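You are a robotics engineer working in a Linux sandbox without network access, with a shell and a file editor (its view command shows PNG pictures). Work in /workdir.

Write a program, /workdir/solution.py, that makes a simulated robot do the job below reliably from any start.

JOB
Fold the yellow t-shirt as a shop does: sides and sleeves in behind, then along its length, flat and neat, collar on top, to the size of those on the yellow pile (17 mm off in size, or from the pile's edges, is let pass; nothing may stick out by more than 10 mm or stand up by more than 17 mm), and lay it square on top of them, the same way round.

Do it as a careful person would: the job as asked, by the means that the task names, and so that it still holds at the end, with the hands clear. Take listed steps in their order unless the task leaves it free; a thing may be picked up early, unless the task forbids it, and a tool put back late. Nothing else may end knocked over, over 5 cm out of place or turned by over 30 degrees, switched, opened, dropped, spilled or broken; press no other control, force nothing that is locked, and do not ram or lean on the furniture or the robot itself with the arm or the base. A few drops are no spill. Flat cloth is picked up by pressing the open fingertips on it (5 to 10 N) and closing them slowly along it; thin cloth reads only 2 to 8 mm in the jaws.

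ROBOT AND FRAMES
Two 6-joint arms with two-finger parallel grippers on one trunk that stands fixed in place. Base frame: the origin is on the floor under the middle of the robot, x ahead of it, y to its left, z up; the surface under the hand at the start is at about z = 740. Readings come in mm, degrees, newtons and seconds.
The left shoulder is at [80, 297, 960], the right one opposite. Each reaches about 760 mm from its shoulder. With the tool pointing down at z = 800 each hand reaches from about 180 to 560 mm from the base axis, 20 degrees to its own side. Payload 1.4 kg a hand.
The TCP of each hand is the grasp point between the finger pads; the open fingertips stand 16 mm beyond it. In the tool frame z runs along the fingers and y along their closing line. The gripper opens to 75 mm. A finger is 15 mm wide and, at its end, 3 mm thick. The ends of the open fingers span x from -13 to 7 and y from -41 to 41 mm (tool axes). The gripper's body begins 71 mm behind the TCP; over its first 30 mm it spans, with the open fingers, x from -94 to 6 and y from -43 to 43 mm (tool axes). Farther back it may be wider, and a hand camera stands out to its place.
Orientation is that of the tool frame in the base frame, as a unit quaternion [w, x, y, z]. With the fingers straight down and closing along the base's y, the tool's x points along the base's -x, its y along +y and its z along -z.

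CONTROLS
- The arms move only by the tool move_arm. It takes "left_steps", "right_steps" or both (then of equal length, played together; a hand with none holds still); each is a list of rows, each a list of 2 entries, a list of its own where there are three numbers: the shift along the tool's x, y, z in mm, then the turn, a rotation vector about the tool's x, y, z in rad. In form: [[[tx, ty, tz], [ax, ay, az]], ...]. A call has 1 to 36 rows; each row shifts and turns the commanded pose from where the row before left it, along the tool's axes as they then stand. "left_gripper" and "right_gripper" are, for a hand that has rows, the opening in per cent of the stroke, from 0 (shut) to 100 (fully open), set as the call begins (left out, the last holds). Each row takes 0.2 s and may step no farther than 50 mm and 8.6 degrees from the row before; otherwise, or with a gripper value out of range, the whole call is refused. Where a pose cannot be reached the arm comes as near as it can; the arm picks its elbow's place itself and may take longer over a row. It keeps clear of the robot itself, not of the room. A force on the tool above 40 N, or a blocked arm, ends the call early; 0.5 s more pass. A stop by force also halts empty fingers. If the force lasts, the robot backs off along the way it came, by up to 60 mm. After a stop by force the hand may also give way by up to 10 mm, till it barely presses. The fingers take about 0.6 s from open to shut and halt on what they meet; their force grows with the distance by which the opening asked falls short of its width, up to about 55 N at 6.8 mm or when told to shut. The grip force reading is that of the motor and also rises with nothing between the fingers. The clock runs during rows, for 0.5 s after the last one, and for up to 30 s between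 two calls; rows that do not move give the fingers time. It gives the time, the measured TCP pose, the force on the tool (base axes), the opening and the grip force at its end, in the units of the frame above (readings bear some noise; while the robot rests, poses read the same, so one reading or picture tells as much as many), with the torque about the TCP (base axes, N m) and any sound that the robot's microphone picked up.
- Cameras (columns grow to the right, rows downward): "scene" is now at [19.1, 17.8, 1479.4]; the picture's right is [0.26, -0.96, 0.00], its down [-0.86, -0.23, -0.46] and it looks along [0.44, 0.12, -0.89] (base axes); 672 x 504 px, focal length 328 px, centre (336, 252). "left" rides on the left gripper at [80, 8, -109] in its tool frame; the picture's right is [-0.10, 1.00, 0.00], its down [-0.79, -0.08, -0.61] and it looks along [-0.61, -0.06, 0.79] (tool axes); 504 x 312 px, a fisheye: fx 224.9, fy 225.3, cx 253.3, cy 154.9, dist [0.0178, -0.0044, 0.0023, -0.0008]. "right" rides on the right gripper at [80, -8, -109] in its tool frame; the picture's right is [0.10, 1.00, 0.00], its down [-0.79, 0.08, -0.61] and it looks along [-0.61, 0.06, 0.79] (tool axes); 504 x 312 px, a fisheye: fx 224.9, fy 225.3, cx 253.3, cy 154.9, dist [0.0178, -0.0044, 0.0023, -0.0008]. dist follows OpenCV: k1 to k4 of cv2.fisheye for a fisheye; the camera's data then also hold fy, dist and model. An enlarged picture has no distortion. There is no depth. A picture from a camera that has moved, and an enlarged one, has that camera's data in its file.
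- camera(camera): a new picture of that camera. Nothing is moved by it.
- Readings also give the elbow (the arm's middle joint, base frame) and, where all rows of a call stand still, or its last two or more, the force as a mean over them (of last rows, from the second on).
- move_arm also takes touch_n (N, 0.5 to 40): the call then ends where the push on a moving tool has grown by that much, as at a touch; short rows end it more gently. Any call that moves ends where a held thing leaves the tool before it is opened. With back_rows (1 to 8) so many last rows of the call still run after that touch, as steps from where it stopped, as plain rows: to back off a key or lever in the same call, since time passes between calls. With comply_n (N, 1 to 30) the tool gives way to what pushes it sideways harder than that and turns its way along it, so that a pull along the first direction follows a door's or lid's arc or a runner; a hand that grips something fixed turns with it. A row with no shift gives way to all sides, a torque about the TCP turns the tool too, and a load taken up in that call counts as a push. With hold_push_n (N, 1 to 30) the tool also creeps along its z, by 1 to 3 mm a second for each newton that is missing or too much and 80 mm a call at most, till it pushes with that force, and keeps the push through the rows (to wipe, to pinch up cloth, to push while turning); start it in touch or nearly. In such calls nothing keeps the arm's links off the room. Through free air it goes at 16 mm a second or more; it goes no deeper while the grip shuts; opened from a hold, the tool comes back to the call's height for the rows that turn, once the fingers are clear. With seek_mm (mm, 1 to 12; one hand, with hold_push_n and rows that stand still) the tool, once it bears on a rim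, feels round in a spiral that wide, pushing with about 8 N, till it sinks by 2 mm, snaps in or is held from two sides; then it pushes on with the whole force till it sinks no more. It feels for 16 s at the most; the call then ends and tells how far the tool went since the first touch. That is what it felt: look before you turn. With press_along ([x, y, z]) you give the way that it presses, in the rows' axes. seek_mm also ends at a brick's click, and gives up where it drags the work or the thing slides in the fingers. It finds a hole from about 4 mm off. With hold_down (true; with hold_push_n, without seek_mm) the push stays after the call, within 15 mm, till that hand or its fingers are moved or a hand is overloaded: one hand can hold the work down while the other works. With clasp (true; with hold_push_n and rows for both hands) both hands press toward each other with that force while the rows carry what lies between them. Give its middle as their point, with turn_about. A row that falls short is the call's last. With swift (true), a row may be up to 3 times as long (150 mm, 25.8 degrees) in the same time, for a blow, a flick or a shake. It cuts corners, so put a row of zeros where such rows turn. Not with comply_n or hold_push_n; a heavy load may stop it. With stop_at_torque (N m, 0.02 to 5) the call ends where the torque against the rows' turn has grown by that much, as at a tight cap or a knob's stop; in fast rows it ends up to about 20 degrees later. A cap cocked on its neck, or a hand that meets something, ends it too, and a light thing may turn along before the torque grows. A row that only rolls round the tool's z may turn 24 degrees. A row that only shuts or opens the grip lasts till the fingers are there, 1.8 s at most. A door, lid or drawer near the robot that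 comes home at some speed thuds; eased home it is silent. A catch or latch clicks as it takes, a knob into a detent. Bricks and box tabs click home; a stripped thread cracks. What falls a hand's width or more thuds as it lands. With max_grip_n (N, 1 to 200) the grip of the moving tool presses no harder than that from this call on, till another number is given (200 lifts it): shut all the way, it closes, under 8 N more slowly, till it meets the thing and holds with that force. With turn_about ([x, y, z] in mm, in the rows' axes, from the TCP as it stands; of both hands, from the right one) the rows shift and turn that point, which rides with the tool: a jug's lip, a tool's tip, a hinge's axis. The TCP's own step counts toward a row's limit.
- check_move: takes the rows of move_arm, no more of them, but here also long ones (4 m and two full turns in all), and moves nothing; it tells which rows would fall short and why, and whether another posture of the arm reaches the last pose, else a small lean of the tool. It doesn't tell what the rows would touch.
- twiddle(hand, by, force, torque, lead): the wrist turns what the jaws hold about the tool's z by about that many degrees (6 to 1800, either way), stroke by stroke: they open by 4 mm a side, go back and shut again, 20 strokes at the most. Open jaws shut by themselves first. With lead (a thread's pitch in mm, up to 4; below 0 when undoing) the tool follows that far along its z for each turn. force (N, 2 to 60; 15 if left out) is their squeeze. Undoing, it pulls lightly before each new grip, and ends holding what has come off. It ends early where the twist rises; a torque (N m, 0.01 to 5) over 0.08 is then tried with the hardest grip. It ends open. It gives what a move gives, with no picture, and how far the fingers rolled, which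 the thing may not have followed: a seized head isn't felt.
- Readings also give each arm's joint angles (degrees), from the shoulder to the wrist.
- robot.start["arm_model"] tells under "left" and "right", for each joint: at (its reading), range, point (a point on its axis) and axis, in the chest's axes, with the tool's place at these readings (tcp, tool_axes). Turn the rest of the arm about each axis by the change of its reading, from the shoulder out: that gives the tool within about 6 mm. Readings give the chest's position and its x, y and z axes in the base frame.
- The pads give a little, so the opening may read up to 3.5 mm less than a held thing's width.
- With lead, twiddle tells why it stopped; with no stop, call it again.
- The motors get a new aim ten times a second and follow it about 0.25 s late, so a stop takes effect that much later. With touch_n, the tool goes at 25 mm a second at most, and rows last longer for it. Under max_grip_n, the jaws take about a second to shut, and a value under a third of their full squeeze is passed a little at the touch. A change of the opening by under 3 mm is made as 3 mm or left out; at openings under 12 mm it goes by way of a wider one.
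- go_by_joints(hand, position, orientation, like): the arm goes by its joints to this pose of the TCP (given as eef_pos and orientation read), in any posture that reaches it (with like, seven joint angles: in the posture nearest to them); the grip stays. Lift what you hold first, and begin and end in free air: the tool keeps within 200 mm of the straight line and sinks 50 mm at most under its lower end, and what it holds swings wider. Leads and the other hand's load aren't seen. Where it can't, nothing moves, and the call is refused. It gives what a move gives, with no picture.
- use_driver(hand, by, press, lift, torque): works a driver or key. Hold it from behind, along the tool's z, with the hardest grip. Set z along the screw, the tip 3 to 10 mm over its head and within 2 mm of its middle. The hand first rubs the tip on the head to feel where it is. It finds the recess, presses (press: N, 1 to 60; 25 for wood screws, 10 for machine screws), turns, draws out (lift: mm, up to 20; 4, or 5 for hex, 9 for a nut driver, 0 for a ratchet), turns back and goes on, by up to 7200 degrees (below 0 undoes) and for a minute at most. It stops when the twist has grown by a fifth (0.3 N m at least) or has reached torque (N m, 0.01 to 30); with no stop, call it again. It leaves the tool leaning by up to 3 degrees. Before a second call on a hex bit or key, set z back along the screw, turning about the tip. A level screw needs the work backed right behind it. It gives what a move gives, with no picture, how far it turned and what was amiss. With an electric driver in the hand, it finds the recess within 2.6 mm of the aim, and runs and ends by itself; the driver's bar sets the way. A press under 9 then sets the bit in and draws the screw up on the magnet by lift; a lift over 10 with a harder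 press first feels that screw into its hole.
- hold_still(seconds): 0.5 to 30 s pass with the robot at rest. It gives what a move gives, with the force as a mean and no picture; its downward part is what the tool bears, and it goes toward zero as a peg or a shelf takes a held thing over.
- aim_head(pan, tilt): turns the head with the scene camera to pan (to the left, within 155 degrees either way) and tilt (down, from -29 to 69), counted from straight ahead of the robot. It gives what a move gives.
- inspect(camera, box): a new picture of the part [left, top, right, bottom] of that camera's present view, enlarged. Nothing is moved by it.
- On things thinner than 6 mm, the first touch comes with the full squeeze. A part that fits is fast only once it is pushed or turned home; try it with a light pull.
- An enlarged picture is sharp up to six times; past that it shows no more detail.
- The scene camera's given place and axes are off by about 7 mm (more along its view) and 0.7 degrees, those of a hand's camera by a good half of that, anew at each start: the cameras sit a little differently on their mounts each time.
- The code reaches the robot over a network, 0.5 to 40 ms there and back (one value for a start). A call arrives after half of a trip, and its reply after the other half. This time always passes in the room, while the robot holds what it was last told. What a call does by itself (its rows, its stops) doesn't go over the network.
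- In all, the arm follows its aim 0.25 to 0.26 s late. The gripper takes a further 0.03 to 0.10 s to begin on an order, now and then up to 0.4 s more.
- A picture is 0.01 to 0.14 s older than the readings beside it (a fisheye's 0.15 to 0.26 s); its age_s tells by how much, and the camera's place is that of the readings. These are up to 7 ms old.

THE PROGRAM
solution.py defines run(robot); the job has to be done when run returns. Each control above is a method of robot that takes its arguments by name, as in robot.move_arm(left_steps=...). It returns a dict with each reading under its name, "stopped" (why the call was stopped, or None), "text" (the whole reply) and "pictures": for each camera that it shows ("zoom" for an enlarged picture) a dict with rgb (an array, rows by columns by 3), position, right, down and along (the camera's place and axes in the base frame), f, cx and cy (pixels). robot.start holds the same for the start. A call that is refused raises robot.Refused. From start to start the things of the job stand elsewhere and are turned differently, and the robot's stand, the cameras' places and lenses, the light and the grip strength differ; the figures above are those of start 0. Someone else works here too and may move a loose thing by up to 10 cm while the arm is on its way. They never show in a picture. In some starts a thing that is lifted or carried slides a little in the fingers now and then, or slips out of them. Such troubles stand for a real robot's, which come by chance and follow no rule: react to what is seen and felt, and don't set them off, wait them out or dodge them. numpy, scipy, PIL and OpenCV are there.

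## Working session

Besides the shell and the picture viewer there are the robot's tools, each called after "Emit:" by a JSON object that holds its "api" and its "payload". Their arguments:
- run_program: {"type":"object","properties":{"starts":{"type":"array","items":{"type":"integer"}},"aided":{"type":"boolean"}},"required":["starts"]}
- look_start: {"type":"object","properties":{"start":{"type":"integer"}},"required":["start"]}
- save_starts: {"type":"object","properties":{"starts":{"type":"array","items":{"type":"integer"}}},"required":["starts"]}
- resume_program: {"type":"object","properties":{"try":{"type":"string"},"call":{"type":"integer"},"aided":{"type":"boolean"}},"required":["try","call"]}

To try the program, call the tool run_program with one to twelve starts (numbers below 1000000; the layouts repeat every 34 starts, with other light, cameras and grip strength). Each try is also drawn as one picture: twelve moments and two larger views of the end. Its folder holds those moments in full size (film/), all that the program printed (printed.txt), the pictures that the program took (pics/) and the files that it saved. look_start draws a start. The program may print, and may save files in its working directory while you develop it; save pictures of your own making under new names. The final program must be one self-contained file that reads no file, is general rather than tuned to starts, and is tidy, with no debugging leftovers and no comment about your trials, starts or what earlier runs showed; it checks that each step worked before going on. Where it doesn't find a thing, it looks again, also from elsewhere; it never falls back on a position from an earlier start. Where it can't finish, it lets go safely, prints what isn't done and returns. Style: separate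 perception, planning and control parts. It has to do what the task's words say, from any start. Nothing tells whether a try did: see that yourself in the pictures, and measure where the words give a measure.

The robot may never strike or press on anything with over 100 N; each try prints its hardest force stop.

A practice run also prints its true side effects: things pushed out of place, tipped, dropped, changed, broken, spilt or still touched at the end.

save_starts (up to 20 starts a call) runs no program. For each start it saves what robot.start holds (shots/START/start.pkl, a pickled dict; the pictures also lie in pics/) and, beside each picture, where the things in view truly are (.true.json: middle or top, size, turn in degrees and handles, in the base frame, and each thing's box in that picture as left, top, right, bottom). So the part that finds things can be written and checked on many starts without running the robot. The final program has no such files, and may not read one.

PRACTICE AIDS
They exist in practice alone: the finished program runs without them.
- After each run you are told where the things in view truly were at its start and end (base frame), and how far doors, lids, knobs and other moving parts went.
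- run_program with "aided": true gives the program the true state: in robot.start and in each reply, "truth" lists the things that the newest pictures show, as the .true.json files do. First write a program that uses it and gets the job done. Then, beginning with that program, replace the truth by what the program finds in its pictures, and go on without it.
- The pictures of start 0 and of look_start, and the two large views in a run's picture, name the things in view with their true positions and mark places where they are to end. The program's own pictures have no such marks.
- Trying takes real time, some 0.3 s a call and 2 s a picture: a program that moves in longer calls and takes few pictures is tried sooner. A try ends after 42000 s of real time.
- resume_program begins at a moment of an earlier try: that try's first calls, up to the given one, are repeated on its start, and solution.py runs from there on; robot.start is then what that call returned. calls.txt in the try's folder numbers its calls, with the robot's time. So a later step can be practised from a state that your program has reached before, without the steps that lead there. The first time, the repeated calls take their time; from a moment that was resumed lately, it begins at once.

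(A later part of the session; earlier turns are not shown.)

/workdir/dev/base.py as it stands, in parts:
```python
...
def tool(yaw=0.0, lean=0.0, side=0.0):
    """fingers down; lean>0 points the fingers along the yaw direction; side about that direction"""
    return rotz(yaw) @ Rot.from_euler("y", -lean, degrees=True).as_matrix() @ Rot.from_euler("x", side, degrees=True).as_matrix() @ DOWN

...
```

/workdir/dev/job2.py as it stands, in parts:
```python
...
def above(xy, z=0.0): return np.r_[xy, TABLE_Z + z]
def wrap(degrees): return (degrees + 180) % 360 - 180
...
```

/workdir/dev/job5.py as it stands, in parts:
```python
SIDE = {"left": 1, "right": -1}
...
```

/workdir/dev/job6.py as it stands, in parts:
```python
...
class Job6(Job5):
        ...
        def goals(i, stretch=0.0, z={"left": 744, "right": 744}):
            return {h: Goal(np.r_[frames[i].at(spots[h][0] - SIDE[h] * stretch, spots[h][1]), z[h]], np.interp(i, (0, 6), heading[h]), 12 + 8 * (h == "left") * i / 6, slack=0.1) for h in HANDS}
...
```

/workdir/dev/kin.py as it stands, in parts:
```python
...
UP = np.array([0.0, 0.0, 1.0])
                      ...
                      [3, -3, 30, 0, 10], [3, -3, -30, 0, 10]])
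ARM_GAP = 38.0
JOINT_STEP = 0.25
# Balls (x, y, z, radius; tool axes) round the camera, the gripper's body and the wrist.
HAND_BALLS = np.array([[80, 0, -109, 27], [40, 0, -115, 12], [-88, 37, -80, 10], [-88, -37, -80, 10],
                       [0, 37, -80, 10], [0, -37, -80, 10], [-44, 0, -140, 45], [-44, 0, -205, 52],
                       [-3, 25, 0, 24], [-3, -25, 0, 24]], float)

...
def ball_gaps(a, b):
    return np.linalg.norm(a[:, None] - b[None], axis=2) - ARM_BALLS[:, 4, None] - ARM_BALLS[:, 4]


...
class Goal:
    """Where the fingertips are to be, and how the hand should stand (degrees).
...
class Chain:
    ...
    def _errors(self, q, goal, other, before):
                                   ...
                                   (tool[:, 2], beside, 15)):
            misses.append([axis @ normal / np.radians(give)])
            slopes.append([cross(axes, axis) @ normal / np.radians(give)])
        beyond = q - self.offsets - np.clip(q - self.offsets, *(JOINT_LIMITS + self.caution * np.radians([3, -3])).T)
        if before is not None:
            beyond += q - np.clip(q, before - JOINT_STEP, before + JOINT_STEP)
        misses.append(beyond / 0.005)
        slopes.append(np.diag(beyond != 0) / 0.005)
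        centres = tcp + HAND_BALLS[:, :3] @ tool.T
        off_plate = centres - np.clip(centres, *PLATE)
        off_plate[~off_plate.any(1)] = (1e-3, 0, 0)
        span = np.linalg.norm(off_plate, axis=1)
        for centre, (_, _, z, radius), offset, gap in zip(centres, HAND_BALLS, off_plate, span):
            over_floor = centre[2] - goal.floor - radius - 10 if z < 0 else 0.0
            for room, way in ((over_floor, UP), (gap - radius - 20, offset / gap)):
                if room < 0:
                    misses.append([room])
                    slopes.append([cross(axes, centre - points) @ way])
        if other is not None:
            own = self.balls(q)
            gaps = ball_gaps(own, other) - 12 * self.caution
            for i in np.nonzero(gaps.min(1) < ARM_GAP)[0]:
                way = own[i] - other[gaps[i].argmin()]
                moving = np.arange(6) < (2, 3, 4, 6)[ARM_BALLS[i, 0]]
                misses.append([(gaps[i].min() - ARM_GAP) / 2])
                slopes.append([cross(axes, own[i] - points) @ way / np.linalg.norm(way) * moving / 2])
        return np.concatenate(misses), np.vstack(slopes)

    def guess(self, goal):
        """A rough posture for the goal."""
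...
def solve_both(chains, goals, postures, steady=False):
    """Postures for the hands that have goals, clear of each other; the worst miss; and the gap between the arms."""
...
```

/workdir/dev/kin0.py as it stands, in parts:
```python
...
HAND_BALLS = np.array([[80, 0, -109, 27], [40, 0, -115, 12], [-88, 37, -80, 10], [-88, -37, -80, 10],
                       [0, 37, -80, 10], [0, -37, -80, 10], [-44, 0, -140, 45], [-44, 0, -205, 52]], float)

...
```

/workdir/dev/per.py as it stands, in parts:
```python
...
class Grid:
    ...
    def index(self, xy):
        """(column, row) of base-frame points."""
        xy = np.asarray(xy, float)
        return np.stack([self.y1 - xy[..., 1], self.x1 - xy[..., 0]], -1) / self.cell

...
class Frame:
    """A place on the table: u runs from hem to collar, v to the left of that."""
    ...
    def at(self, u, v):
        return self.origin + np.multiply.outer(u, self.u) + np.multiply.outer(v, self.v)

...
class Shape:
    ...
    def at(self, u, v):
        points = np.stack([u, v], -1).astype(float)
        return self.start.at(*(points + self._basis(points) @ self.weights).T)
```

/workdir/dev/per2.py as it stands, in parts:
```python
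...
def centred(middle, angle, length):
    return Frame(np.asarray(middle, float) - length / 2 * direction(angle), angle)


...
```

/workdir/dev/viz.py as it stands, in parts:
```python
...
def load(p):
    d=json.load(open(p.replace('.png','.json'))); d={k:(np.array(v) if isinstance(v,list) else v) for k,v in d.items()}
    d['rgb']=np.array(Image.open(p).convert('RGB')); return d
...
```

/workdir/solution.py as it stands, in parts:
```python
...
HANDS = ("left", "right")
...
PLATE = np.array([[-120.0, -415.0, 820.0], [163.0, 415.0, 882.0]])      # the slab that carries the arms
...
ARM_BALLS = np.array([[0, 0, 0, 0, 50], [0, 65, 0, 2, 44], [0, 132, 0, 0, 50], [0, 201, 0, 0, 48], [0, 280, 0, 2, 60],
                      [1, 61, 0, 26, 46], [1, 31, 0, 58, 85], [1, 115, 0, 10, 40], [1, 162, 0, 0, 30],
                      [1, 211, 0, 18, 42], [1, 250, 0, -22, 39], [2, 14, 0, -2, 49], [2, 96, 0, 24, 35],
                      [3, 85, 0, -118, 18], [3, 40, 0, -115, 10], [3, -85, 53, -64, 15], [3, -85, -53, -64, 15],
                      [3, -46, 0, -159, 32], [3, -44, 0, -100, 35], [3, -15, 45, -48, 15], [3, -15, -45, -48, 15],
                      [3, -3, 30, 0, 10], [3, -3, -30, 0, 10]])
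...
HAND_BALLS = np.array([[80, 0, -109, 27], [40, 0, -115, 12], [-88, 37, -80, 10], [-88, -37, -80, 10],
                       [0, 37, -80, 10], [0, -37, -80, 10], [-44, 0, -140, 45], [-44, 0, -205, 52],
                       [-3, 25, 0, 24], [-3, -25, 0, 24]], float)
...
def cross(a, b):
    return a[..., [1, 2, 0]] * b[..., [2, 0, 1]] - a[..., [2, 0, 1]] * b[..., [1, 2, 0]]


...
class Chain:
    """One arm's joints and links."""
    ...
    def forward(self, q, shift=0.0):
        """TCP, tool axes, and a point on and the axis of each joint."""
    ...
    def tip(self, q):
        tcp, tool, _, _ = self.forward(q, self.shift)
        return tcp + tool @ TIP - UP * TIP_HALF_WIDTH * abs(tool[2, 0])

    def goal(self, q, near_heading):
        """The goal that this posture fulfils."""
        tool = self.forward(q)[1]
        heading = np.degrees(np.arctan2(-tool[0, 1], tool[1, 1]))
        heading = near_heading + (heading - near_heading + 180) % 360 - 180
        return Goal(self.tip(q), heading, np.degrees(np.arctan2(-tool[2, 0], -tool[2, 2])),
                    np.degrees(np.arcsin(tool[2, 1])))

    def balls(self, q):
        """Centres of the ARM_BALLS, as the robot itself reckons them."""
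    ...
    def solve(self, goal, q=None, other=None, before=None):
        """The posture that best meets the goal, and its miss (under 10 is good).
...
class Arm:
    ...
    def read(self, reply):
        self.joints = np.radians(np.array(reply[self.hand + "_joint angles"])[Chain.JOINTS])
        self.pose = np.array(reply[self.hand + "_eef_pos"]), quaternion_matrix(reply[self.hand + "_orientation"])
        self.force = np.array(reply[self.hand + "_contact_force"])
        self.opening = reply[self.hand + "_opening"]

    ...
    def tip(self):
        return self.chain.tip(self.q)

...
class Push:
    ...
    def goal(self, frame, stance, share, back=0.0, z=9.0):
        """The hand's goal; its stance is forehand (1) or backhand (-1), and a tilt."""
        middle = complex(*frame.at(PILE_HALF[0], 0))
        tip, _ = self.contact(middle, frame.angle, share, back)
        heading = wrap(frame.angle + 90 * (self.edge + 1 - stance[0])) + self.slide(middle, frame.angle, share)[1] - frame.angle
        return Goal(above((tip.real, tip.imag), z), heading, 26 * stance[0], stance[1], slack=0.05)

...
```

View /tmp/a.png

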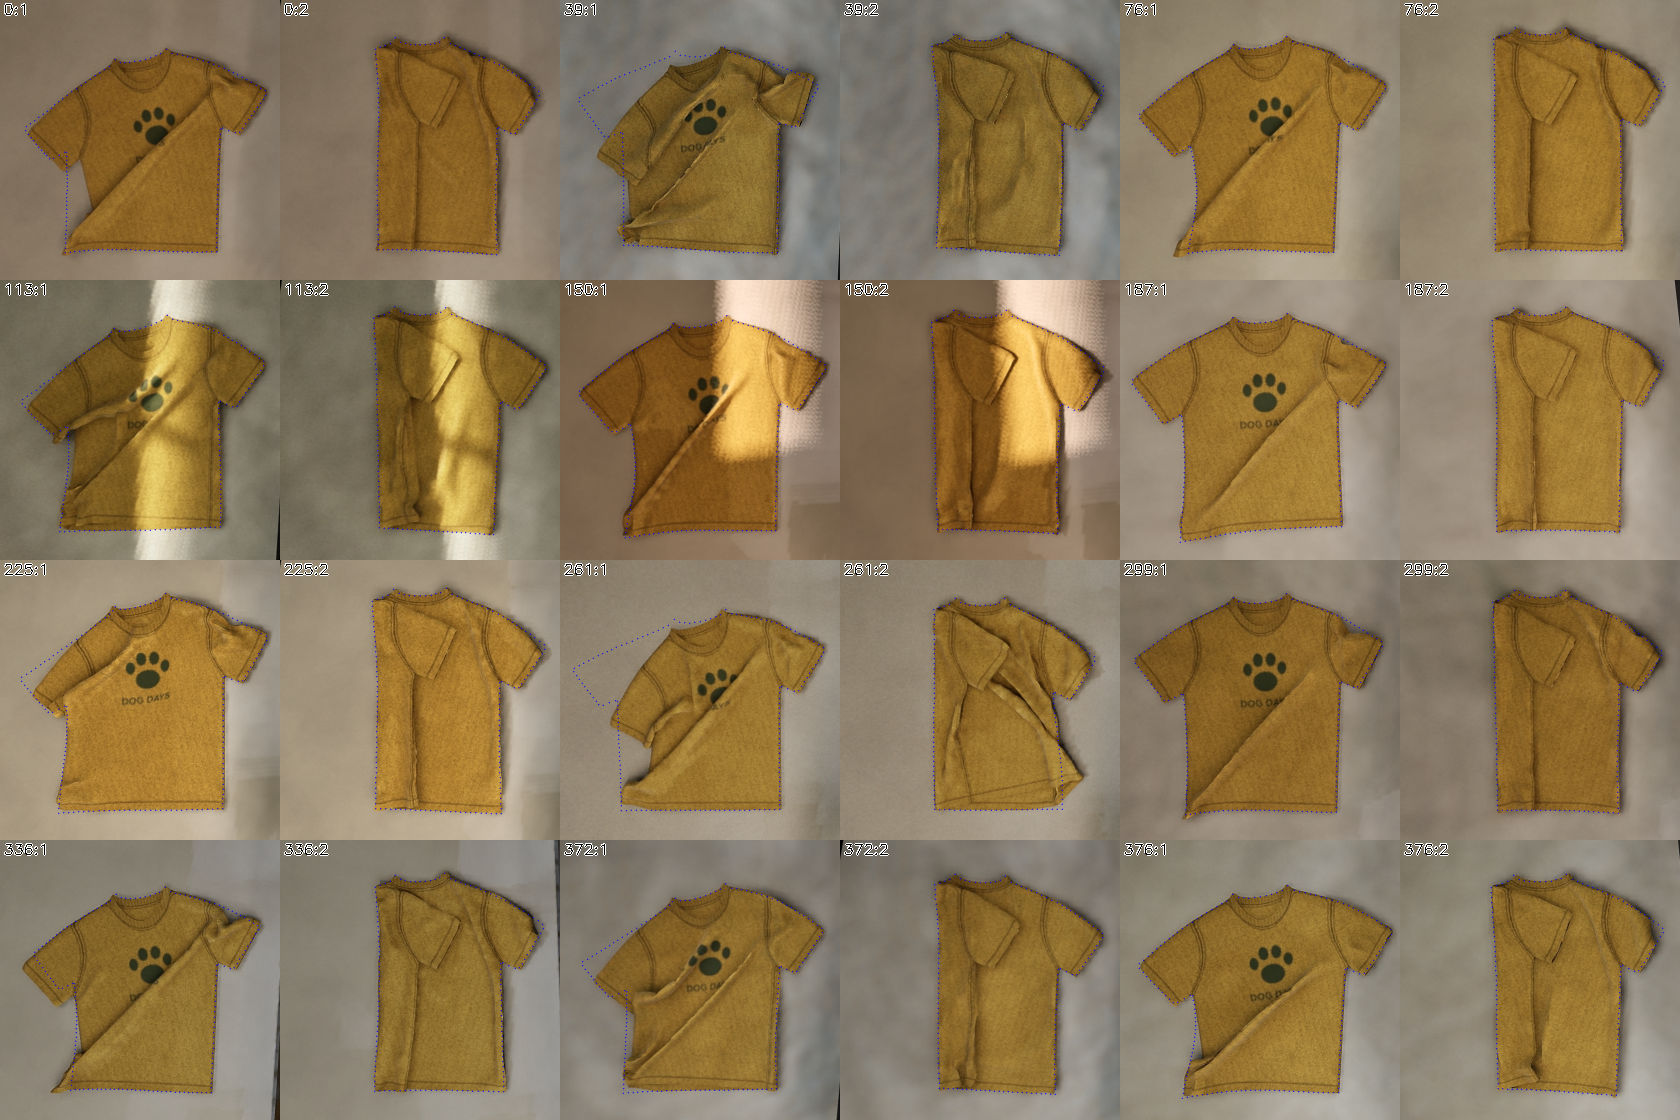

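```bash
cd /workdir/runs; cat */log.txt | grep -o "row [0-9]*: [a-z' ]*" | sed 's/row [0-9]*: //' | sort | uniq -c; cat */log.txt | grep "SHORT" | sed 's/[0-9.]\+/N/g' | sort | uniq -c | sort -rn | head; sed -n '/^2:/,/^3:/p' 022_start187/log.txt | cut -c1-220; cat ../dev/t28.py ../dev/fake.py /tmp/fk.sh
```

```text
     22 joint 
      3 the arm can't take that pose from this posture
      3 the arm is stretched
     66 the arm would meet the other arm
    100 the arm would meet the robot's body
     56   SHORT ['right'] row N (row N: the arm would meet the robot's body; short by N mm and N degrees)
     30   SHORT left row N (row N: the arm would meet the other arm; short by N mm and N degrees)
     30   SHORT ['left '] row N (row N: the arm would meet the robot's body; short by N mm and N degrees)
     29   SHORT right row N (row N: the arm would meet the other arm; short by N mm and N degrees)
     12   SHORT right row N (row N: the arm would meet the robot's body; short by N mm and N degrees)
     10   SHORT right row N (row N: joint N at its end (N is at the shoulder); short by N mm and N degrees)
      5   SHORT left row N (row N: joint N at its end (N is at the shoulder); short by N mm and N degrees)
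      5   SHORT ['left '] row N (row N: joint N at its end (N is at the shoulder); short by N mm and N degrees)
      3   SHORT left row N (row N: the arm is stretched; short by N mm and N degrees)
      2   SHORT left row N (row N: the arm would meet the robot's body; short by N mm and N degrees)
2: shift [-9.6 38. ] -5.5 share 0.98 strain 0.7
  far edge [87. 89. 88. 88. 87. 87. 88. 91. 93. 96.]
  left sees: change [3.1 2.6 1.1] [ 0.2 -0.1  0.2] share 1.00 n 470 surprise 5
  right sees: change [ 2.8 -4.5 -5.3] [-0.8  0.7 -0.2] share 0.90 n 402 surprise 8
  SHORT ['right'] row 2 (row 2: the arm would meet the robot's body; short by 11.0 mm and 0.0 degrees)
  STOP stopped in row 3 (right hand): the force on the tool changed by as much as was asked; the commanded pose now lies on the row's line, as far along as the tool got
  SHORT ['right'] row 2 (row 2: the arm would meet the robot's body; short by 17.0 mm and 0.0 degrees)
  STOP stopped in row 3 (right hand): the force on the tool changed by as much as was asked; the commanded pose now lies on the row's line, as far along as the tool got
  SHORT ['right'] row 2 (row 2: the arm would meet the robot's body; short by 11.0 mm and 0.0 degrees)
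  STOP stopped in row 1 (left hand): the force on the tool changed by as much as was asked; the commanded pose now lies on the row's line, as far along as the tool got
  SHORT ['right'] row 1 (row 1: the arm would meet the robot's body; short by 13.0 mm and 2.0 degrees)
  STOP stopped in row 2 (left hand): the force on the tool changed by as much as was asked; the commanded pose now lies on the row's line, as far along as the tool got
  weak ['left', 'right']
  SHORT ['right'] row 1 (row 1: the arm would meet the robot's body; short by 23.0 mm and 3.0 degrees)
  STOP stopped in row 3 (right hand): the force on the tool changed by as much as was asked; the commanded pose now lies on the row's line, as far along as the tool got
[press 2] t=78.1 real=1783 gap=84
    l tip=[365.4 355.3 745.5] e=[0. 0. 0.] h/l/t=83/7/1 F=[0.5 0.6 4.1] o=42.9
    r tip=[247.8  57.7 743.3] e=[0. 0. 0.] h/l/t=83/8/0 F=[-0.5  0.   1.7] o=42.6
  left touch: off 2.5 sd 2.8
  right touch: off 0.3 sd 3.0
  landed {'left': (array([-5.4, -0.4,  2.9]), 2.3, np.float64(1.4)), 'right': (array([-0.4, -3.3,  1.8]), 2.3, np.float64(0.0))}
  held {'left': array([ 13.5, -37.7]), 'right': array([ 323.7, -116.4])} got {'left': array([ 14.7, -63.9]), 'right': array([ 326.9, -137.3])}
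[laid] t=85.0 real=2067 gap=77
    l tip=[465.6 344.8 761.5] e=[ 1.7  1.9 -2.5] h/l/t=84/8/-0 F=[-3.1  0.   0.3] o=2.3
    r tip=[490.3  25.9 782.4] e=[-2.   0.9 -7.6] h/l/t=83/10/0 F=[-4.9 -3.7  0.4] o=2.3
  TRUTH top 780 own [[454, 359, 754], [492, 349, 759], [391, 8, 745], [457, 30, 765]] neck [449, -65, 742] corners [[359, -47, 743], [536, -70, 746], [564, 349, 745], [401, 366, 753]]
  SLAB [371, -486, 771] 28 tilt 0
  SLAB [377, -481, 750] 25 tilt 0
3: at [503.8 354.8] -96.9 shift [ -3.  -20.7] 0.6 left [ 88.  90.  90.  91.  91.  92.  93.  95.  98. 102.] right [-88. -87. -90. -92. -93. -94. -92. -93. -99. -94.] end 442 [420. 429. 443. 433. 430. 428. 429. 432. 439. 4
import pickle,sys
exec(open('/workdir/solution.py').read())
st=pickle.load(open('../shots/0/start.pkl','rb')); C={h:Chain(st,h) for h in HANDS}; SIDE={"left":1,"right":-1}
def show(tag,goals):
    q,miss,gap=solve_both(C,goals,{})
    s=f"{tag}: miss {miss:.0f} gap {gap:.0f}"
    for h in HANDS:
        g=C[h].goal(q[h],goals[h].heading); s+=f" | {goals[h].tip.round()} hlt {g.heading:.0f} {g.lean:.0f} {g.tilt:.0f} q3 {np.degrees(q[h][2]):.0f} q6 {np.degrees(q[h][5]):.0f}"
    print(s)
if __name__=='__main__':
  for ang,cx,cy in ((-180,290,30),(-172,290,20),(-172,270,20),(-165,285,10)):
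    S=Frame(np.array([cx,cy])-430*direction(ang),ang); print(ang,cx,cy,S.origin)
    for ul,vl,ur,vr in ((140,0,385,0),(140,-45,385,45),(110,-45,370,45)):
        show(f' slide {ul} {vl}',{'left':Goal(above(S.at(ul,vl),4),ang+150,15,slack=.4),'right':Goal(above(S.at(ur,vr),4),ang+230,10,slack=.4)})
    for ll,lr in ((25,25),(32,25)):
      for u,z in ((405,2),(190,60),(510,185)):
        if u>500: u=(S.origin[0]-215)/-S.u[0]
        show(f' grip {ll} {u:.0f}',{h:Goal(above(S.at(u,-SIDE[h]*70),z),wrap(ang+90*SIDE[h]),{'left':ll,'right':lr}[h],SIDE[h]*7,slack=.02,floor=776 if h=='right' else 740) for h in HANDS})
  print('carry')
  for c,a in (((430,30),0),((430,30),10),((367,-370),20),((395,-349),0),((365,-348),-20),((452,-307),-12),((370,-378),6),((309,-401),-27),((422,-376),16),((317,-292),30),((275,-351),3)):
    Q=Frame(c,a)
    for t in (20,40):
        show(f' {c} {a} d {np.linalg.norm(Q.at(0,70)-(60,300)):.0f} t{t}',{h:Goal(above(Q.at(0,SIDE[h]*68),58 if c[1]<0 else 5),a,12,-SIDE[h]*t,slack=.3,floor=776 if c[1]<0 else 740) for h in HANDS})
"""dry run: perfect arms, still pictures"""
import sys,os,pickle,json,numpy as np
os.makedirs('/tmp/fake_start'+sys.argv[1],exist_ok=True); os.chdir('/tmp/fake_start'+sys.argv[1]); open('log.txt','w')
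exec(open('/workdir/solution.py').read())
s=int(sys.argv[1])%34
class R:
    class Refused(Exception): pass
    def __init__(self):
        self.start=pickle.load(open(f'/workdir/shots/{s}/start.pkl','rb')); self.r=dict(self.start); self.r['stopped']=None
        self.r['truth']=json.load(open(f'/workdir/shots/{s}/pics/000_scene.true.json'))['things']
        self.C={h:Chain(self.start,h) for h in HANDS}; self.q={h:self.C[h].zero.copy() for h in HANDS}; self.cmd={h:(self.C[h].tcp,self.C[h].tool) for h in HANDS}
    def aim_head(self,**k): return self.r
    def hold_still(self,**k): return self.r
    def camera(self,camera): return self.r
    def inspect(self,camera,box): return dict(self.r,pictures={'zoom':self.r['pictures']['scene']})
    def move_arm(self,**k):
        self.n=getattr(self,"n",0)+1
        for h in HANDS:
            if h+'_steps' not in k: continue
            assert len(k[h+'_steps'])<=36
            for sh,tu in k[h+'_steps']:
                assert np.linalg.norm(sh)<=50 and np.linalg.norm(tu)<=.15
                p,T=self.cmd[h]; self.cmd[h]=p,T=p+T@sh,T@Rot.from_rotvec(tu).as_matrix()
                for _ in range(4):
                    a,A,pts,ax=self.C[h].forward(self.q[h]); Jm=np.vstack([cross(ax,a-pts).T,ax.T*100])
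                    self.q[h]=self.q[h]+np.linalg.solve(Jm.T@Jm+np.eye(6),Jm.T@np.r_[p-a,100*Rot.from_matrix(T@A.T).as_rotvec()])
            a,A,_,_=self.C[h].forward(self.q[h]); d=np.degrees(self.q[h])
            self.r[h+'_joint angles']=[d[0],d[1],0,*d[2:]]; self.r[h+'_eef_pos']=a; x=Rot.from_matrix(A).as_quat(); self.r[h+'_orientation']=[x[3],*x[:3]]
            if h+'_gripper' in k: self.r[h+'_opening']=max(k[h+'_gripper']*.75,2.5)
            n=len(k[h+'_steps'])
        self.r['t']+=n*.2+.5
        return dict(self.r)
FRICTION=FRICTION*0
Arm.learn_place=lambda *a,**k:True; Arm.learn_fingers=lambda *a,**k:None

_n=[0]; _S=Shape
class Shape:
    share=1.;strain=0.
    def __init__(self,edge,frame,outline): self.frame=frame
    def at(self,u,v): return self.frame.at(u,v)
def side_edge(view,mask,frame,side,r): u=np.arange(*r,dtype=float); return u,np.full(len(u),90.*side)
def square_up(view,mask,frame,length): _n[0]=length; return frame
def end_edge(view,mask,frame,end,r): v=np.arange(*r,dtype=float); return v,np.full(len(v),float(_n[0]) if end>0 else 0.)
def fit_box(view,mask,frame): return frame,229,189
View.blob=lambda self,near,z=None: self.grid.fill(near)>0
_r=R(); _t=_r.r['truth']; _Q=[centred(_t[1]['centre'][:2],_t[1]['yaw']+90,229) if len(_t)>1 else centred((409,-442),-17,229)]
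find_pile=lambda view,other:(_Q[0],1.0)
_push=Job.push
def _p(self,Q,*a): _Q[0]=_push(self,Q,*a); return _Q[0]
Job.push=_p
Job7.press=lambda self,goals,*a,**k: self.m.glide([goals])
os.environ["FAKE"]="1"
run(_r); print('t',_r.r['t'])
#!/bin/sh
cd /workdir/dev
for s in "$@"; do echo "== $s"; python3 fake.py $s 2>&1 | tail -3; grep -E "hard|heading |travel|SHORT| push |^[0-9]:|roll|pair|path|hold" /tmp/fake_start$s/log.txt | sed -E 's/^([0-9]:).*/\1/' | cut -c1-200; done
```

```bash
cd /workdir/runs; python3 - <<'E'
import pickle,glob
f=glob.glob('009_start*/data.pkl')[0]; d=pickle.load(open(f,'rb')); print(type(d),len(d)); 
for x in d[:3]: print(str(x)[:900])
E
grep -n "check_move" -B12 -A8 009_start*/solution.py | tail -45; tail -5 022_start187/calls.txt | cut -c1-300; grep -l "left.*robot's body" */log.txt
```

```text
<class 'dict'> 3
009_start1/solution.py-762-        way = [at(a) for a in np.linspace(a0, a1, 30)]
009_start1/solution.py-763-        pre = [{h: m.arms[h].q + (way[0][h] - m.arms[h].q) * s for h in HANDS} for s in np.linspace(0, 1, 7)[1:-1]]
009_start1/solution.py:764:        try: r = robot.check_move(**{h + "_steps": rows(h, [C[h].forward(w[h])[:2] for w in pre + way]) for h in HANDS})
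009_start1/solution.py-765-        except robot.Refused as e: note("refused " + str(e)[:200]); continue
009_start1/solution.py-766-        if n < 4: note(r["text"]); note(str(list(r)))
009_start1/solution.py-767-        n += 1; data.append((pre + way, r["text"]))
009_start1/solution.py-768-    body = []; t0 = time.time()
009_start1/solution.py-769-    while time.time() - t0 < 40:
009_start1/solution.py-770-        h = rng.choice(HANDS); y = C[h].side * rng.uniform(-250, 520); z = rng.uniform(745, 900); b = C[h].points[0]
009_start1/solution.py-771-        g = Goal(np.array([340, y, z]), np.degrees(np.arctan2(y - b[1], 150)) + rng.uniform(-80, 80), rng.uniform(-30, 40))
009_start1/solution.py-772-        q, miss = C[h].solve(g)
009_start1/solution.py-773-        if miss > 20: continue
009_start1/solution.py-774-        poses = [C[h].forward(m.arms[h].q + (q - m.arms[h].q) * s)[:2] for s in np.linspace(0, 1, 6)[1:]]
009_start1/solution.py-775-        poses += [(poses[-1][0] - (8 * i, 0, 0), poses[-1][1]) for i in range(1, 30)]
009_start1/solution.py:776:        try: body.append((h, q, poses, robot.check_move(**{h + "_steps": rows(h, poses)})["text"]))
009_start1/solution.py-777-        except robot.Refused as e: pass
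009_start1/solution.py-778-    pickle.dump(dict(data=data, body=body, start={k: v for k, v in robot.start.items() if k != "pictures"}), open("data.pkl", "wb"))
--
009_start2/solution.py-752-            tip = mid + np.r_[rng.uniform(-200, 200), rng.uniform(-120, 120), rng.choice([0, rng.uniform(0, 80)])]
009_start2/solution.py-753-            b = C[h].points[0]; bearing = np.degrees(np.arctan2(tip[1] - b[1], tip[0] - b[0]))
009_start2/solution.py-754-            ends[h], miss = C[h].solve(Goal(tip, bearing + rng.uniform(-95, 95), rng.uniform(-25, 40), slack=rng.choice([0, 1])))
009_start2/solution.py-755-            if miss > 30 or tip[0] < 200: ends = None; break
009_start2/solution.py-756-        if not ends: continue
009_start2/solution.py-757-        share = rng.choice([0.0, 0.5, 1.0]); sh = {"left": share, "right": 1 - share}
009_start2/solution.py-758-        def at(a): return {h: ends[h] - np.r_[a * sh[h], 0, 0, 0, 0, 0] for h in HANDS}
009_start2/solution.py-759-        A = np.linspace(1.6, -0.4, 60); G = np.array([m.clearance(at(a)) for a in A])
009_start2/solution.py-760-        if G[0] < 130 or G.min() > -20: continue
009_start2/solution.py-761-        a0, a1 = A[np.argmax(G < 130) - 1], A[np.argmax(G < -20)]
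009_start2/solution.py-762-        way = [at(a) for a in np.linspace(a0, a1, 30)]
009_start2/solution.py-763-        pre = [{h: m.arms[h].q + (way[0][h] - m.arms[h].q) * s for h in HANDS} for s in np.linspace(0, 1, 7)[1:-1]]
009_start2/solution.py:764:        try: r = robot.check_move(**{h + "_steps": rows(h, [C[h].forward(w[h])[:2] for w in pre + way]) for h in HANDS})
009_start2/solution.py-765-        except robot.Refused as e: note("refused " + str(e)[:200]); continue
009_start2/solution.py-766-        if n < 4: note(r["text"]); note(str(list(r)))
009_start2/solution.py-767-        n += 1; data.append((pre + way, r["text"]))
009_start2/solution.py-768-    body = []; t0 = time.time()
009_start2/solution.py-769-    while time.time() - t0 < 40:
009_start2/solution.py-770-        h = rng.choice(HANDS); y = C[h].side * rng.uniform(-250, 520); z = rng.uniform(745, 900); b = C[h].points[0]
009_start2/solution.py-771-        g = Goal(np.array([340, y, z]), np.degrees(np.arctan2(y - b[1], 150)) + rng.uniform(-80, 80), rng.uniform(-30, 40))
009_start2/solution.py-772-        q, miss = C[h].solve(g)
009_start2/solution.py-773-        if miss > 20: continue
009_start2/solution.py-774-        poses = [C[h].forward(m.arms[h].q + (q - m.arms[h].q) * s)[:2] for s in np.linspace(0, 1, 6)[1:]]
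009_start2/solution.py-775-        poses += [(poses[-1][0] - (8 * i, 0, 0), poses[-1][1]) for i in range(1, 30)]
009_start2/solution.py:776:        try: body.append((h, q, poses, robot.check_move(**{h + "_steps": rows(h, poses)})["text"]))
009_start2/solution.py-777-        except robot.Refused as e: pass
009_start2/solution.py-778-    pickle.dump(dict(data=data, body=body, start={k: v for k, v in robot.start.items() if k != "pictures"}), open("data.pkl", "wb"))
156 246.0 s move_arm
157 246.7 s move_arm
158 247.8 s move_arm
159 250.1 s move_arm
160 250.1 s inspect
008_start407/log.txt
010_start316/log.txt
015_start196/log.txt
015_start209/log.txt
015_start351/log.txtTraceback (most recent call last):
  File "<stdin>", line 3, in <module>
KeyError: slice(None, 3, None)
```

```bash
cd /workdir/dev; cat > t30.py <<'E'
import pickle,glob,re
exec(open('/workdir/solution.py').read())
rows=[]
for f in glob.glob('../runs/009_start*/data.pkl'):
    d=pickle.load(open(f,'rb')); C={h:Chain(d['start'],h) for h in HANDS}
    for h,q,poses,text in d['body']:
        m=re.search(r"row (\d+): the arm would meet the robot's body",text)
        first=re.search(r"row (\d+):",text)
        if not m or first.group(1)!=m.group(1): continue
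        k=int(m.group(1))-1
        if k<6: continue
        for p,T in poses[4:k+1]:
            for _ in range(6):
                a,A,pts,ax=C[h].forward(q); Jm=np.vstack([cross(ax,a-pts).T,ax.T*100])
                q=q+np.linalg.solve(Jm.T@Jm+np.eye(6),Jm.T@np.r_[p-a,100*Rot.from_matrix(T@A.T).as_rotvec()])
        B=C[h].balls(q); g=np.linalg.norm(B-np.clip(B,*PLATE),axis=1)-ARM_BALLS[:,4]; g[:2]=999
        a,A,_,_=C[h].forward(q); H=a+HAND_BALLS[:,:3]@A.T; gh=np.linalg.norm(H-np.clip(H,*PLATE),axis=1)-HAND_BALLS[:,3]
        G=C[h].goal(q,0); rows.append((g.argmin(),g.min(),gh.argmin(),gh.min(),h[0],G.tip.round(),round(G.heading),round(G.lean),B[g.argmin()].round()))
for r in sorted(rows,key=lambda r:(r[0],r[1]))[::2]: print(r[0],round(r[1]),'|',r[2],round(r[3]),*r[4:])
print(len(rows))
E
python3 t30.py | tail -120
```

```text
13 -18 | 0 -22 r [ 268. -109.  752.] 5 9 [ 161. -118.  872.]
13 -18 | 0 -27 r [ 156. -476.  752.] -60 6 [ 105. -389.  877.]
13 -18 | 0 -23 l [ 228. -131.  761.] -57 15 [163. -32. 870.]
13 -18 | 0 -23 l [268.  97. 748.] 6 9 [161.  87. 868.]
13 -18 | 0 -27 l [ 196. -147.  774.] -13 15 [  80. -119.  882.]
13 -17 | 0 -27 l [180.  40. 756.] 7 4 [ 84.  28. 883.]
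13 -15 | 0 -20 r [236. 122. 749.] 52 12 [166.  33. 863.]
13 -15 | 0 -17 r [276. 182. 764.] 30 20 [166. 117. 863.]
13 -14 | 0 -16 r [276. 104. 748.] 21 14 [167.  62. 860.]
13 -12 | 0 -17 r [ 228. -196.  754.] 63 22 [ 169. -313.  848.]
13 -10 | 0 -13 r [ 276. -426.  763.] -33 19 [ 171. -359.  865.]
13 -10 | 0 -12 r [284. 194. 752.] 31 22 [171. 127. 846.]
13 -9 | 0 -11 r [292. 136. 751.] 22 21 [172.  89. 848.]
13 -9 | 0 -10 l [300. -84. 774.] -21 26 [172. -35. 860.]
13 -9 | 0 -14 l [228. -71. 769.] -63 18 [172.  39. 873.]
13 -7 | 0 -24 r [ 220. -262.  782.] -59 14 [ 159. -161.  893.]
13 -6 | 0 -8 l [300. 166. 760.] 20 24 [175. 120. 851.]
13 -6 | 0 -8 l [292.  22. 754.] -22 19 [175.  68. 855.]
13 -5 | 0 -6 l [300. -53. 755.] -13 20 [176. -23. 854.]
13 -4 | 0 -13 r [ 172. -516.  749.] -92 27 [ 177. -377.  832.]
13 -2 | 0 -19 l [220. -40. 778.] -54 9 [157.  46. 898.]
13 -1 | 0 -19 l [212. 264. 768.] 47 2 [149. 195. 899.]
13 1 | 0 -5 r [228. 178. 754.] 69 21 [182.  58. 852.]
13 7 | 0 -11 l [148. 450. 768.] 36 -3 [ 84. 403. 907.]
14 1 | 0 -17 r [ 172. -337.  757.] -15 -7 [ 147. -330.  893.]
14 3 | 0 -11 r [ 172. -380.  757.] -13 -12 [ 160. -377.  895.]
15 -13 | 2 12 r [228.   9. 763.] 116 29 [165.  15. 877.]
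15 -8 | 4 9 r [220. -64. 755.] 88 8 [170.   9. 847.]
15 -7 | 2 -2 r [292.  97. 790.] 149 -25 [171. 108. 830.]
15 -6 | 2 -4 r [276.  98. 746.] 149 -10 [166. 102. 812.]
15 2 | 4 15 r [228. -32. 764.] 85 21 [180.  21. 872.]
16 -15 | 3 -1 l [252.  44. 807.] -131 -8 [151.   8. 876.]
16 -14 | 3 10 l [220. -23. 790.] -99 9 [157. -83. 883.]
16 -12 | 3 13 l [ 204. -187.  764.] -132 44 [ 162. -153.  885.]
16 -11 | 3 8 l [220. -94. 837.] -143 -20 [ 104. -115.  886.]
16 -4 | 3 13 l [244.  98. 763.] -101 -20 [172.   5. 813.]
19 -9 | 8 1 r [212. -82. 802.] 97 26 [ 169. -104.  869.]
19 -7 | 8 2 r [212.  82. 799.] 100 26 [171.  58. 866.]
19 -6 | 8 -2 r [204. 174. 816.] 116 29 [172. 137. 882.]
19 -4 | 8 -4 r [ 204. -250.  799.] 69 -19 [ 174. -203.  858.]
19 -3 | 0 -2 r [220.  93. 804.] 70 18 [175. 102. 872.]
19 1 | 0 6 r [228. 238. 768.] 76 32 [179. 227. 833.]
19 2 | 8 3 r [204. -79. 788.] 59 -13 [180. -32. 849.]
19 2 | 8 10 r [220.  47. 796.] 72 2 [180.  71. 860.]
19 3 | 0 -10 r [ 212. -123.  774.] 57 0 [181. -88. 838.]
19 5 | 4 11 r [ 196. -471.  793.] 2 25 [ 179. -427.  860.]
19 8 | 2 29 l [220. 440. 758.] 113 29 [186. 404. 824.]
19 9 | 0 -3 r [220.  41. 785.] 57 4 [187.  73. 850.]
19 13 | 0 2 r [ 140. -456.  764.] -30 -13 [ 186. -431.  825.]
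19 20 | 8 15 l [220. 400. 828.] 42 12 [190. 434. 895.]
20 -13 | 9 -1 l [212. -33. 811.] -85 29 [165. -18. 877.]
20 -10 | 9 0 l [212.  19. 809.] -74 15 [168.  11. 876.]
20 -10 | 9 -1 l [ 212. -109.  820.] -80 27 [ 165. -100.  887.]
20 -9 | 9 -8 l [ 204. -199.  821.] -90 28 [ 159. -180.  888.]
20 -6 | 0 -19 l [212. -55. 818.] -30 30 [172. -84. 884.]
20 -6 | 9 -4 l [ 204. -183.  824.] -41 25 [ 163. -206.  891.]
20 -3 | 9 -11 r [180. 125. 810.] -2 15 [175.  80. 877.]
20 -1 | 9 -1 l [204. -68. 808.] -43 7 [ 177. -104.  875.]
20 -1 | 9 -2 l [204.  37. 823.] -53 -1 [176.  -2. 887.]
20 1 | 9 -5 l [ 196. -136.  824.] -132 31 [177. -90. 889.]
20 2 | 0 -4 l [228. -25. 754.] -71 26 [180. -24. 821.]
20 2 | 9 -2 r [ 204. -297.  812.] -58 -14 [ 180. -345.  873.]
20 3 | 0 -12 l [220.  47. 795.] -56 15 [181.  24. 862.]
20 5 | 9 -3 l [ 196. -201.  794.] -127 46 [ 183. -144.  853.]
20 6 | 0 -8 l [204. -25. 778.] -40 1 [184. -67. 842.]
20 9 | 0 -7 r [ 204. -308.  786.] -29 6 [ 187. -350.  852.]
21 -10 | 8 -24 r [ 140. -231.  861.] 94 -23 [ 110. -226.  878.]
21 -10 | 8 -24 r [124. 179. 861.] 43 32 [ 98. 195. 879.]
21 -10 | 8 -24 l [148. 329. 861.] 74 -11 [120. 341. 878.]
21 -9 | 8 -22 l [172. 102. 846.] 15 4 [164. 131. 863.]
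21 -6 | 8 -19 r [ 172. -157.  858.] 12 0 [ 167. -127.  874.]
21 -4 | 8 -14 r [196.  46. 853.] 124 -10 [169.  32. 870.]
21 -1 | 8 -12 r [188. -10. 851.] 37 -3 [172.  15. 868.]
21 0 | 8 -10 r [196.  25. 842.] 53 1 [173.  44. 859.]
21 0 | 8 -9 r [ 204. -235.  839.] 84 31 [ 173. -239.  857.]
21 1 | 8 -8 l [204. 386. 847.] 68 25 [174. 392. 865.]
21 1 | 8 -9 r [188. 188. 813.] 132 60 [174. 158. 828.]
21 2 | 8 -10 l [180.  98. 815.] 23 -23 [175. 128. 832.]
21 3 | 8 -10 l [108. 438. 863.] 100 24 [ 79. 428. 881.]
21 7 | 8 -7 r [ 140. -166.  881.] 82 31 [ 109. -170.  899.]
21 14 | 8 0 r [ 164. -363.  889.] 55 -17 [ 142. -341.  906.]
21 16 | 8 2 r [ 164. -277.  890.] 83 -21 [ 135. -267.  908.]
21 21 | 8 7 l [108. 184. 897.] 26 1 [ 95. 212. 913.]
21 24 | 8 10 l [164. 310. 898.] 39 15 [142. 332. 916.]
22 -10 | 9 -24 r [ 180. -262.  865.] -63 -4 [ 154. -278.  881.]
22 -9 | 9 -23 l [140. 217. 866.] -105 -16 [110. 219. 883.]
22 -7 | 9 -21 r [ 132. -370.  867.] -43 -20 [ 116. -397.  885.]
22 -7 | 9 -16 l [ 196. -114.  839.] -97 12 [ 166. -108.  857.]
22 -6 | 9 -15 l [196. 197. 850.] -111 -7 [167. 205. 866.]
22 -5 | 9 -19 r [172.  84. 839.] -1 18 [168.  54. 857.]
22 -5 | 9 -16 l [180. 305. 835.] -27 -4 [168. 277. 851.]
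22 -3 | 9 -13 l [196.  -3. 852.] -59 8 [170. -18. 869.]
22 -3 | 9 -12 l [ 196. -179.  851.] -109 33 [ 170. -162.  869.]
22 -2 | 9 -15 r [172. -79. 840.] -12 -16 [ 171. -110.  857.]
22 -1 | 9 -14 r [ 180. -123.  842.] -9 16 [ 172. -153.  859.]
22 0 | 9 -14 l [172. 193. 875.] -26 2 [159. 166. 892.]
22 0 | 9 -14 r [ 140. -209.  875.] -34 -15 [ 127. -236.  892.]
22 1 | 9 -12 l [188.   5. 838.] -15 27 [174. -22. 856.]
22 2 | 9 -10 l [188. 350. 830.] -29 -2 [175. 323. 847.]
22 3 | 9 -7 l [204.  97. 843.] -115 -7 [176. 107. 860.]
22 5 | 9 -6 r [ 188. -181.  831.] -28 -14 [ 178. -210.  848.]
22 8 | 9 -6 r [ 116. -250.  882.] -9 -18 [ 118. -281.  900.]
22 9 | 9 -5 l [172. 220. 882.] -89 32 [142. 227. 901.]
22 14 | 9 0 l [124. 173. 890.] -71 -1 [ 96. 162. 906.]
22 19 | 9 9 r [ 212. -434.  795.] -96 -14 [ 182. -436.  812.]
22 21 | 9 7 r [ 156. -341.  896.] -29 -11 [ 145. -369.  913.]
22 23 | 9 11 r [ 212. -353.  878.] -37 9 [ 193. -376.  895.]
22 32 | 9 19 r [ 196. -269.  899.] -12 14 [ 187. -298.  917.]
215
```

```bash
cd /workdir/dev; cp kin.py kin2.py; python3 - <<'E'
s=open('kin.py').read()
a=s.index("        centres = tcp + HAND_BALLS[:, :3] @ tool.T")
b=s.index("        return np.concatenate(misses), np.vstack(slopes)")
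s=s[:a]+'''        centres = tcp + HAND_BALLS[:, :3] @ tool.T
        for centre, room in zip(centres, centres[:, 2] - goal.floor - HAND_BALLS[:, 3] - 10):
            if room < 0:
                misses.append([room])
                slopes.append([cross(axes, centre - points) @ UP])
        own = self.balls(q) if other is not None or end[0] < 360 else None
        if own is not None:
            off_plate = own - np.clip(own, *PLATE)
            off_plate[~off_plate.any(1)] = (1e-3, 0, 0)
            rooms = np.linalg.norm(off_plate, axis=1) - ARM_BALLS[:, 4] - PLATE_GAP - 8 * self.caution
            for i in np.nonzero((rooms < 0) & (ARM_BALLS[:, 0] == 3))[0]:
                misses.append([rooms[i]])
                slopes.append([cross(axes, own[i] - points) @ off_plate[i] / np.linalg.norm(off_plate[i])])
        if other is not None:
            gaps = ball_gaps(own, other) - 12 * self.caution
            for i in np.nonzero(gaps.min(1) < ARM_GAP)[0]:
                way = own[i] - other[gaps[i].argmin()]
                moving = np.arange(6) < (2, 3, 4, 6)[ARM_BALLS[i, 0]]
                misses.append([(gaps[i].min() - ARM_GAP) / 2])
                slopes.append([cross(axes, own[i] - points) @ way / np.linalg.norm(way) * moving / 2])
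'''+s[b:]
s=s.replace("ARM_GAP = 38.0\n","ARM_GAP = 38.0\nPLATE_GAP = 18.0\n")
s=s.replace(""", [-44, 0, -140, 45], [-44, 0, -205, 52],
                       [-3, 25, 0, 24], [-3, -25, 0, 24]], float)""",", [-44, 0, -140, 45], [-44, 0, -205, 52]], float)")
open('kin.py','w').write(s)
E
./mk.sh per2.py job2.py job5.py job6.py job7.py p15.py
cat > t31.py <<'E'
from t28 import *
def cell(goals):
    q,miss,gap=solve_both(C,goals,{}); g={h:C[h].goal(q[h],goals[h].heading) for h in HANDS}
    return f"{miss:4.0f}/{gap:3.0f} "+",".join(f"{g[h].lean:.0f}:{g[h].tilt:.0f}" for h in HANDS).ljust(13)
print("                 V1top | V1end | V2pinch | V2end | V3 opposite | V3 same")
for th in (-115,-125,-135,-145):
  for c in ((470,60),(470,110),(500,60),(500,110),(500,160),(530,60),(530,110)):
    F=centred(c,th,432); G=Frame(F.at(0,-20),th)
    def line(back,z): return {h:Goal(above(G.at(u,v-back),z),th+180,12,slack=1) for h,u,v in (("left",26,88),("right",400,95))}
    o=[cell(line(335,340)),cell(line(0,14))]
    o.append(cell({h:Goal(above(F.at(u,v),2),th+180,8) for h,u,v in (("left",16,-157),("right",322,-244))}))
    o.append(cell({h:Goal(above(F.at(u,v),z),th+180,8,slack=.4) for h,u,v,z in (("left",16,-58,24),("right",322,22,50))}))
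    S=Frame(F.at(0,-12),th)
    o.append(cell({h:Goal(above(S.at(405,-SIDE[h]*70),3),wrap(th+90*SIDE[h]),{'left':34,'right':20}[h],slack=.02) for h in HANDS}))
    o.append(cell({h:Goal(above(S.at(405,-SIDE[h]*70),3),wrap(th+90),{'left':34,'right':-10}[h],slack=.02) for h in HANDS}))
    print(th,c,"slv",F.at(322,-251).round(),"|".join(o))
E
time python3 t31.py
```

```text
                 V1top | V1end | V2pinch | V2end | V3 opposite | V3 same
-115 (470, 60) slv [198.  70.]    9/127 21:-12,53:-15|   0/163 14:-7,12:-0  |  51/ 34 2:0,-20:2    |   0/100 8:-0,8:-0    |  17/ 36 43:-0,-10:-0 |   3/ 38 23:-0,-12:0  
-115 (470, 110) slv [198. 120.]   17/106 22:-9,-75:-39|   0/164 14:-5,12:-0  | 212/ 36 8:0,-12:8    |   0/101 8:-0,9:-0    |  18/ 35 43:-0,11:1   |   3/ 38 23:-0,-13:-0 
-115 (500, 60) slv [228.  70.]   16/163 20:-12,-77:-28|   1/158 16:-13,12:-0 |   0/ 86 8:0,-1:0     |   0/101 8:-0,8:-0    |  18/ 38 46:-0,-12:0  |   0/ 48 34:0,-10:0   
-115 (500, 110) slv [228. 120.]    6/ 83 21:-9,40:-16 |   1/157 16:-11,12:-0 |   0/ 87 8:0,-1:0     |   0/103 8:-0,10:-0   |   9/ 38 46:-0,-12:0  |   0/ 46 34:0,-9:0    
-115 (500, 160) slv [228. 170.]   17/ 61 21:-7,-74:-40|   1/157 17:-10,12:-0 |   1/ 74 8:0,3:0      |   0/111 8:-0,15:-1   |   4/ 38 46:-0,-7:0   |   0/ 38 34:0,-5:0    
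-115 (530, 60) slv [258.  70.]    1/170 20:-11,22:-0 |   2/154 18:-19,12:-0 |   0/105 8:-0,8:-0    |   0/102 8:-0,10:-0   |  23/ 38 46:-0,-12:0  |   0/ 43 34:0,-7:0    
-115 (530, 110) slv [258. 120.]    1/139 21:-9,24:0   |   2/153 19:-17,12:-0 |   0/105 8:-0,8:-0    |   0/109 8:-0,14:-1   |  12/ 38 46:-0,-12:0  |   1/ 37 36:0,-3:1    
-125 (470, 60) slv [204. 117.]   14/138 21:-8,-78:-15|   1/156 17:-11,12:0  | 108/ 58 8:0,-12:6    |   0/100 8:-0,8:-0    |  35/ 35 30:1,32:1    |  12/ 38 20:-1,-23:-0 
-125 (470, 110) slv [204. 167.]   16/ 84 22:-6,-77:-24|   1/156 17:-9,12:-0  | 316/ 72 8:-0,-0:9    |   0/100 8:-0,8:-0    |  14/ 36 29:1,32:1    |  13/ 38 20:-1,-23:-0 
-125 (500, 60) slv [234. 117.]   17/105 21:-8,-75:-37|   2/150 21:-17,12:-0 |   1/ 80 8:-0,-6:0    |   0/100 8:-0,8:-0    |   3/ 39 46:-0,-2:0   |   0/ 48 34:0,-10:0   
-125 (500, 110) slv [234. 167.]   15/ 77 22:-7,-77:-20|   1/149 21:-15,12:-0 |   8/ 62 8:-0,3:1     |   0/101 8:-0,9:-0    |   4/ 37 38:0,19:0    |   0/ 48 34:0,-10:0   
-125 (500, 160) slv [234. 217.]   15/ 37 23:-5,-77:-18|   1/149 22:-13,12:-0 |  21/ 54 8:-0,13:1    |   0/106 9:-0,13:-0   |   0/ 38 35:0,20:0    |   0/ 48 34:0,-10:0   
-125 (530, 60) slv [264. 117.]    1/123 22:-9,24:2   |   3/146 25:-23,12:-0 |   0/105 8:-0,8:0     |   0/ 92 13:-2,9:-0   |   4/ 38 46:-0,-6:0   |   0/ 48 34:0,-10:0   
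-125 (530, 110) slv [264. 167.]   16/ 63 23:-7,-76:-31|   3/145 26:-20,12:-0 |   5/124 8:-0,42:0    |   0/ 97 13:-1,12:-0  |   6/ 37 39:0,18:0    |   0/ 48 34:0,-10:0   
-135 (470, 60) slv [218. 163.]   13/138 23:-6,-55:51 |   1/148 22:-15,12:0  |  96/ 45 8:-0,-0:4    |   0/ 98 9:-0,8:-0    |   2/ 37 28:1,31:0    |  10/ 38 19:-1,-25:-0 
-135 (470, 110) slv [218. 213.]    2/ 45 24:-5,30:10  |   1/149 21:-12,12:0  | 198/ 43 8:-0,11:6    |   0/ 99 9:-0,8:-0    |   4/ 38 27:-1,32:-0  |  10/ 38 19:-1,-26:0  
-135 (500, 60) slv [248. 163.]    3/ 65 24:-7,37:-3  |   3/143 27:-19,12:0  |   9/ 53 8:-0,2:1     |   0/ 89 14:-1,8:-0   |   0/ 36 34:0,20:-0   |   0/ 48 34:0,-10:0   
-135 (500, 110) slv [248. 213.]    5/ 80 22:-11,-28:-9|   2/143 27:-16,12:-0 |  25/ 83 8:-0,43:0    |   0/ 92 13:-1,9:-0   |   0/ 36 34:0,20:-0   |   0/ 48 34:0,-10:0   
-135 (500, 160) slv [248. 263.]   87/ 70 0:-39,-29:-15|   2/142 27:-14,12:-0 |  48/ 36 15:-0,23:1   |   0/ 96 14:-1,12:-0  |   0/ 36 34:-0,20:-0  |   0/ 48 34:-0,-10:0  
-135 (530, 60) slv [278. 163.]    1/ 73 26:-8,28:6   |   4/141 33:-24,12:-0 |   0/ 62 8:-0,10:0    |   1/ 80 23:-3,9:-0   |   0/ 38 35:-0,20:0   |   0/ 48 34:0,-10:0   
-135 (530, 110) slv [278. 213.]    9/ 98 14:-26,-30:-9|   4/139 33:-21,12:-0 |   5/ 64 9:-0,43:0    |   1/ 84 21:-2,11:-0  |   0/ 36 34:-0,20:-0  |   0/ 48 34:-0,-10:0  
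-145 (470, 60) slv [239. 205.]    2/ 38 25:-8,27:16  |   2/141 28:-16,12:0  | 101/ 36 19:0,13:2    |   0/ 88 15:-1,8:0    |   0/ 38 31:0,27:-0   |   2/ 38 22:-0,-20:0  
-145 (470, 110) slv [239. 255.]    5/ 38 25:-10,19:32 |   2/142 26:-13,12:-0 | 128/ 34 22:0,24:2    |   0/ 90 13:-1,8:0    |  10/ 38 27:-1,31:-0  |   2/ 38 22:-0,-20:0  
-145 (500, 60) slv [269. 205.]    2/ 38 27:-10,29:15 |   4/138 34:-20,12:0  |  19/ 54 9:-0,44:0    |   1/ 78 23:-2,8:0    |   0/ 36 34:-0,20:-0  |   0/ 48 34:-0,-10:0  
-145 (500, 110) slv [269. 255.]   78/ 65 7:-40,-27:-18|   3/138 32:-16,12:-0 |  26/ 34 17:0,46:1    |   1/ 81 21:-2,9:0    |   0/ 36 34:-0,20:-0  |   0/ 48 34:-0,-10:0  
-145 (500, 160) slv [269. 305.]  964/ 38 34:5,-98:-86 |   2/138 31:-14,12:0  |  29/ 32 40:-0,46:1   |   1/ 86 21:-1,12:0   |   7/ 38 33:-1,22:0   |   0/ 47 33:-0,-10:0  
-145 (530, 60) slv [299. 205.]   10/ 98 19:-30,-27:-12|   5/140 42:-22,12:0  |   4/ 36 20:-0,18:1   |   2/ 76 30:-3,9:0    |   0/ 36 34:-0,20:-0  |   0/ 48 34:-0,-10:0  
-145 (530, 110) slv [299. 255.]   34/ 76 13:-41,-27:-20|   5/137 40:-19,12:-0 |  18/ 35 26:0,46:1    |   2/ 79 29:-3,10:0   |   0/ 36 34:-0,20:-0  |   0/ 48 34:-0,-10:0  
real	0m2.993s
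user	0m3.147s
sys	0m0.044s
```

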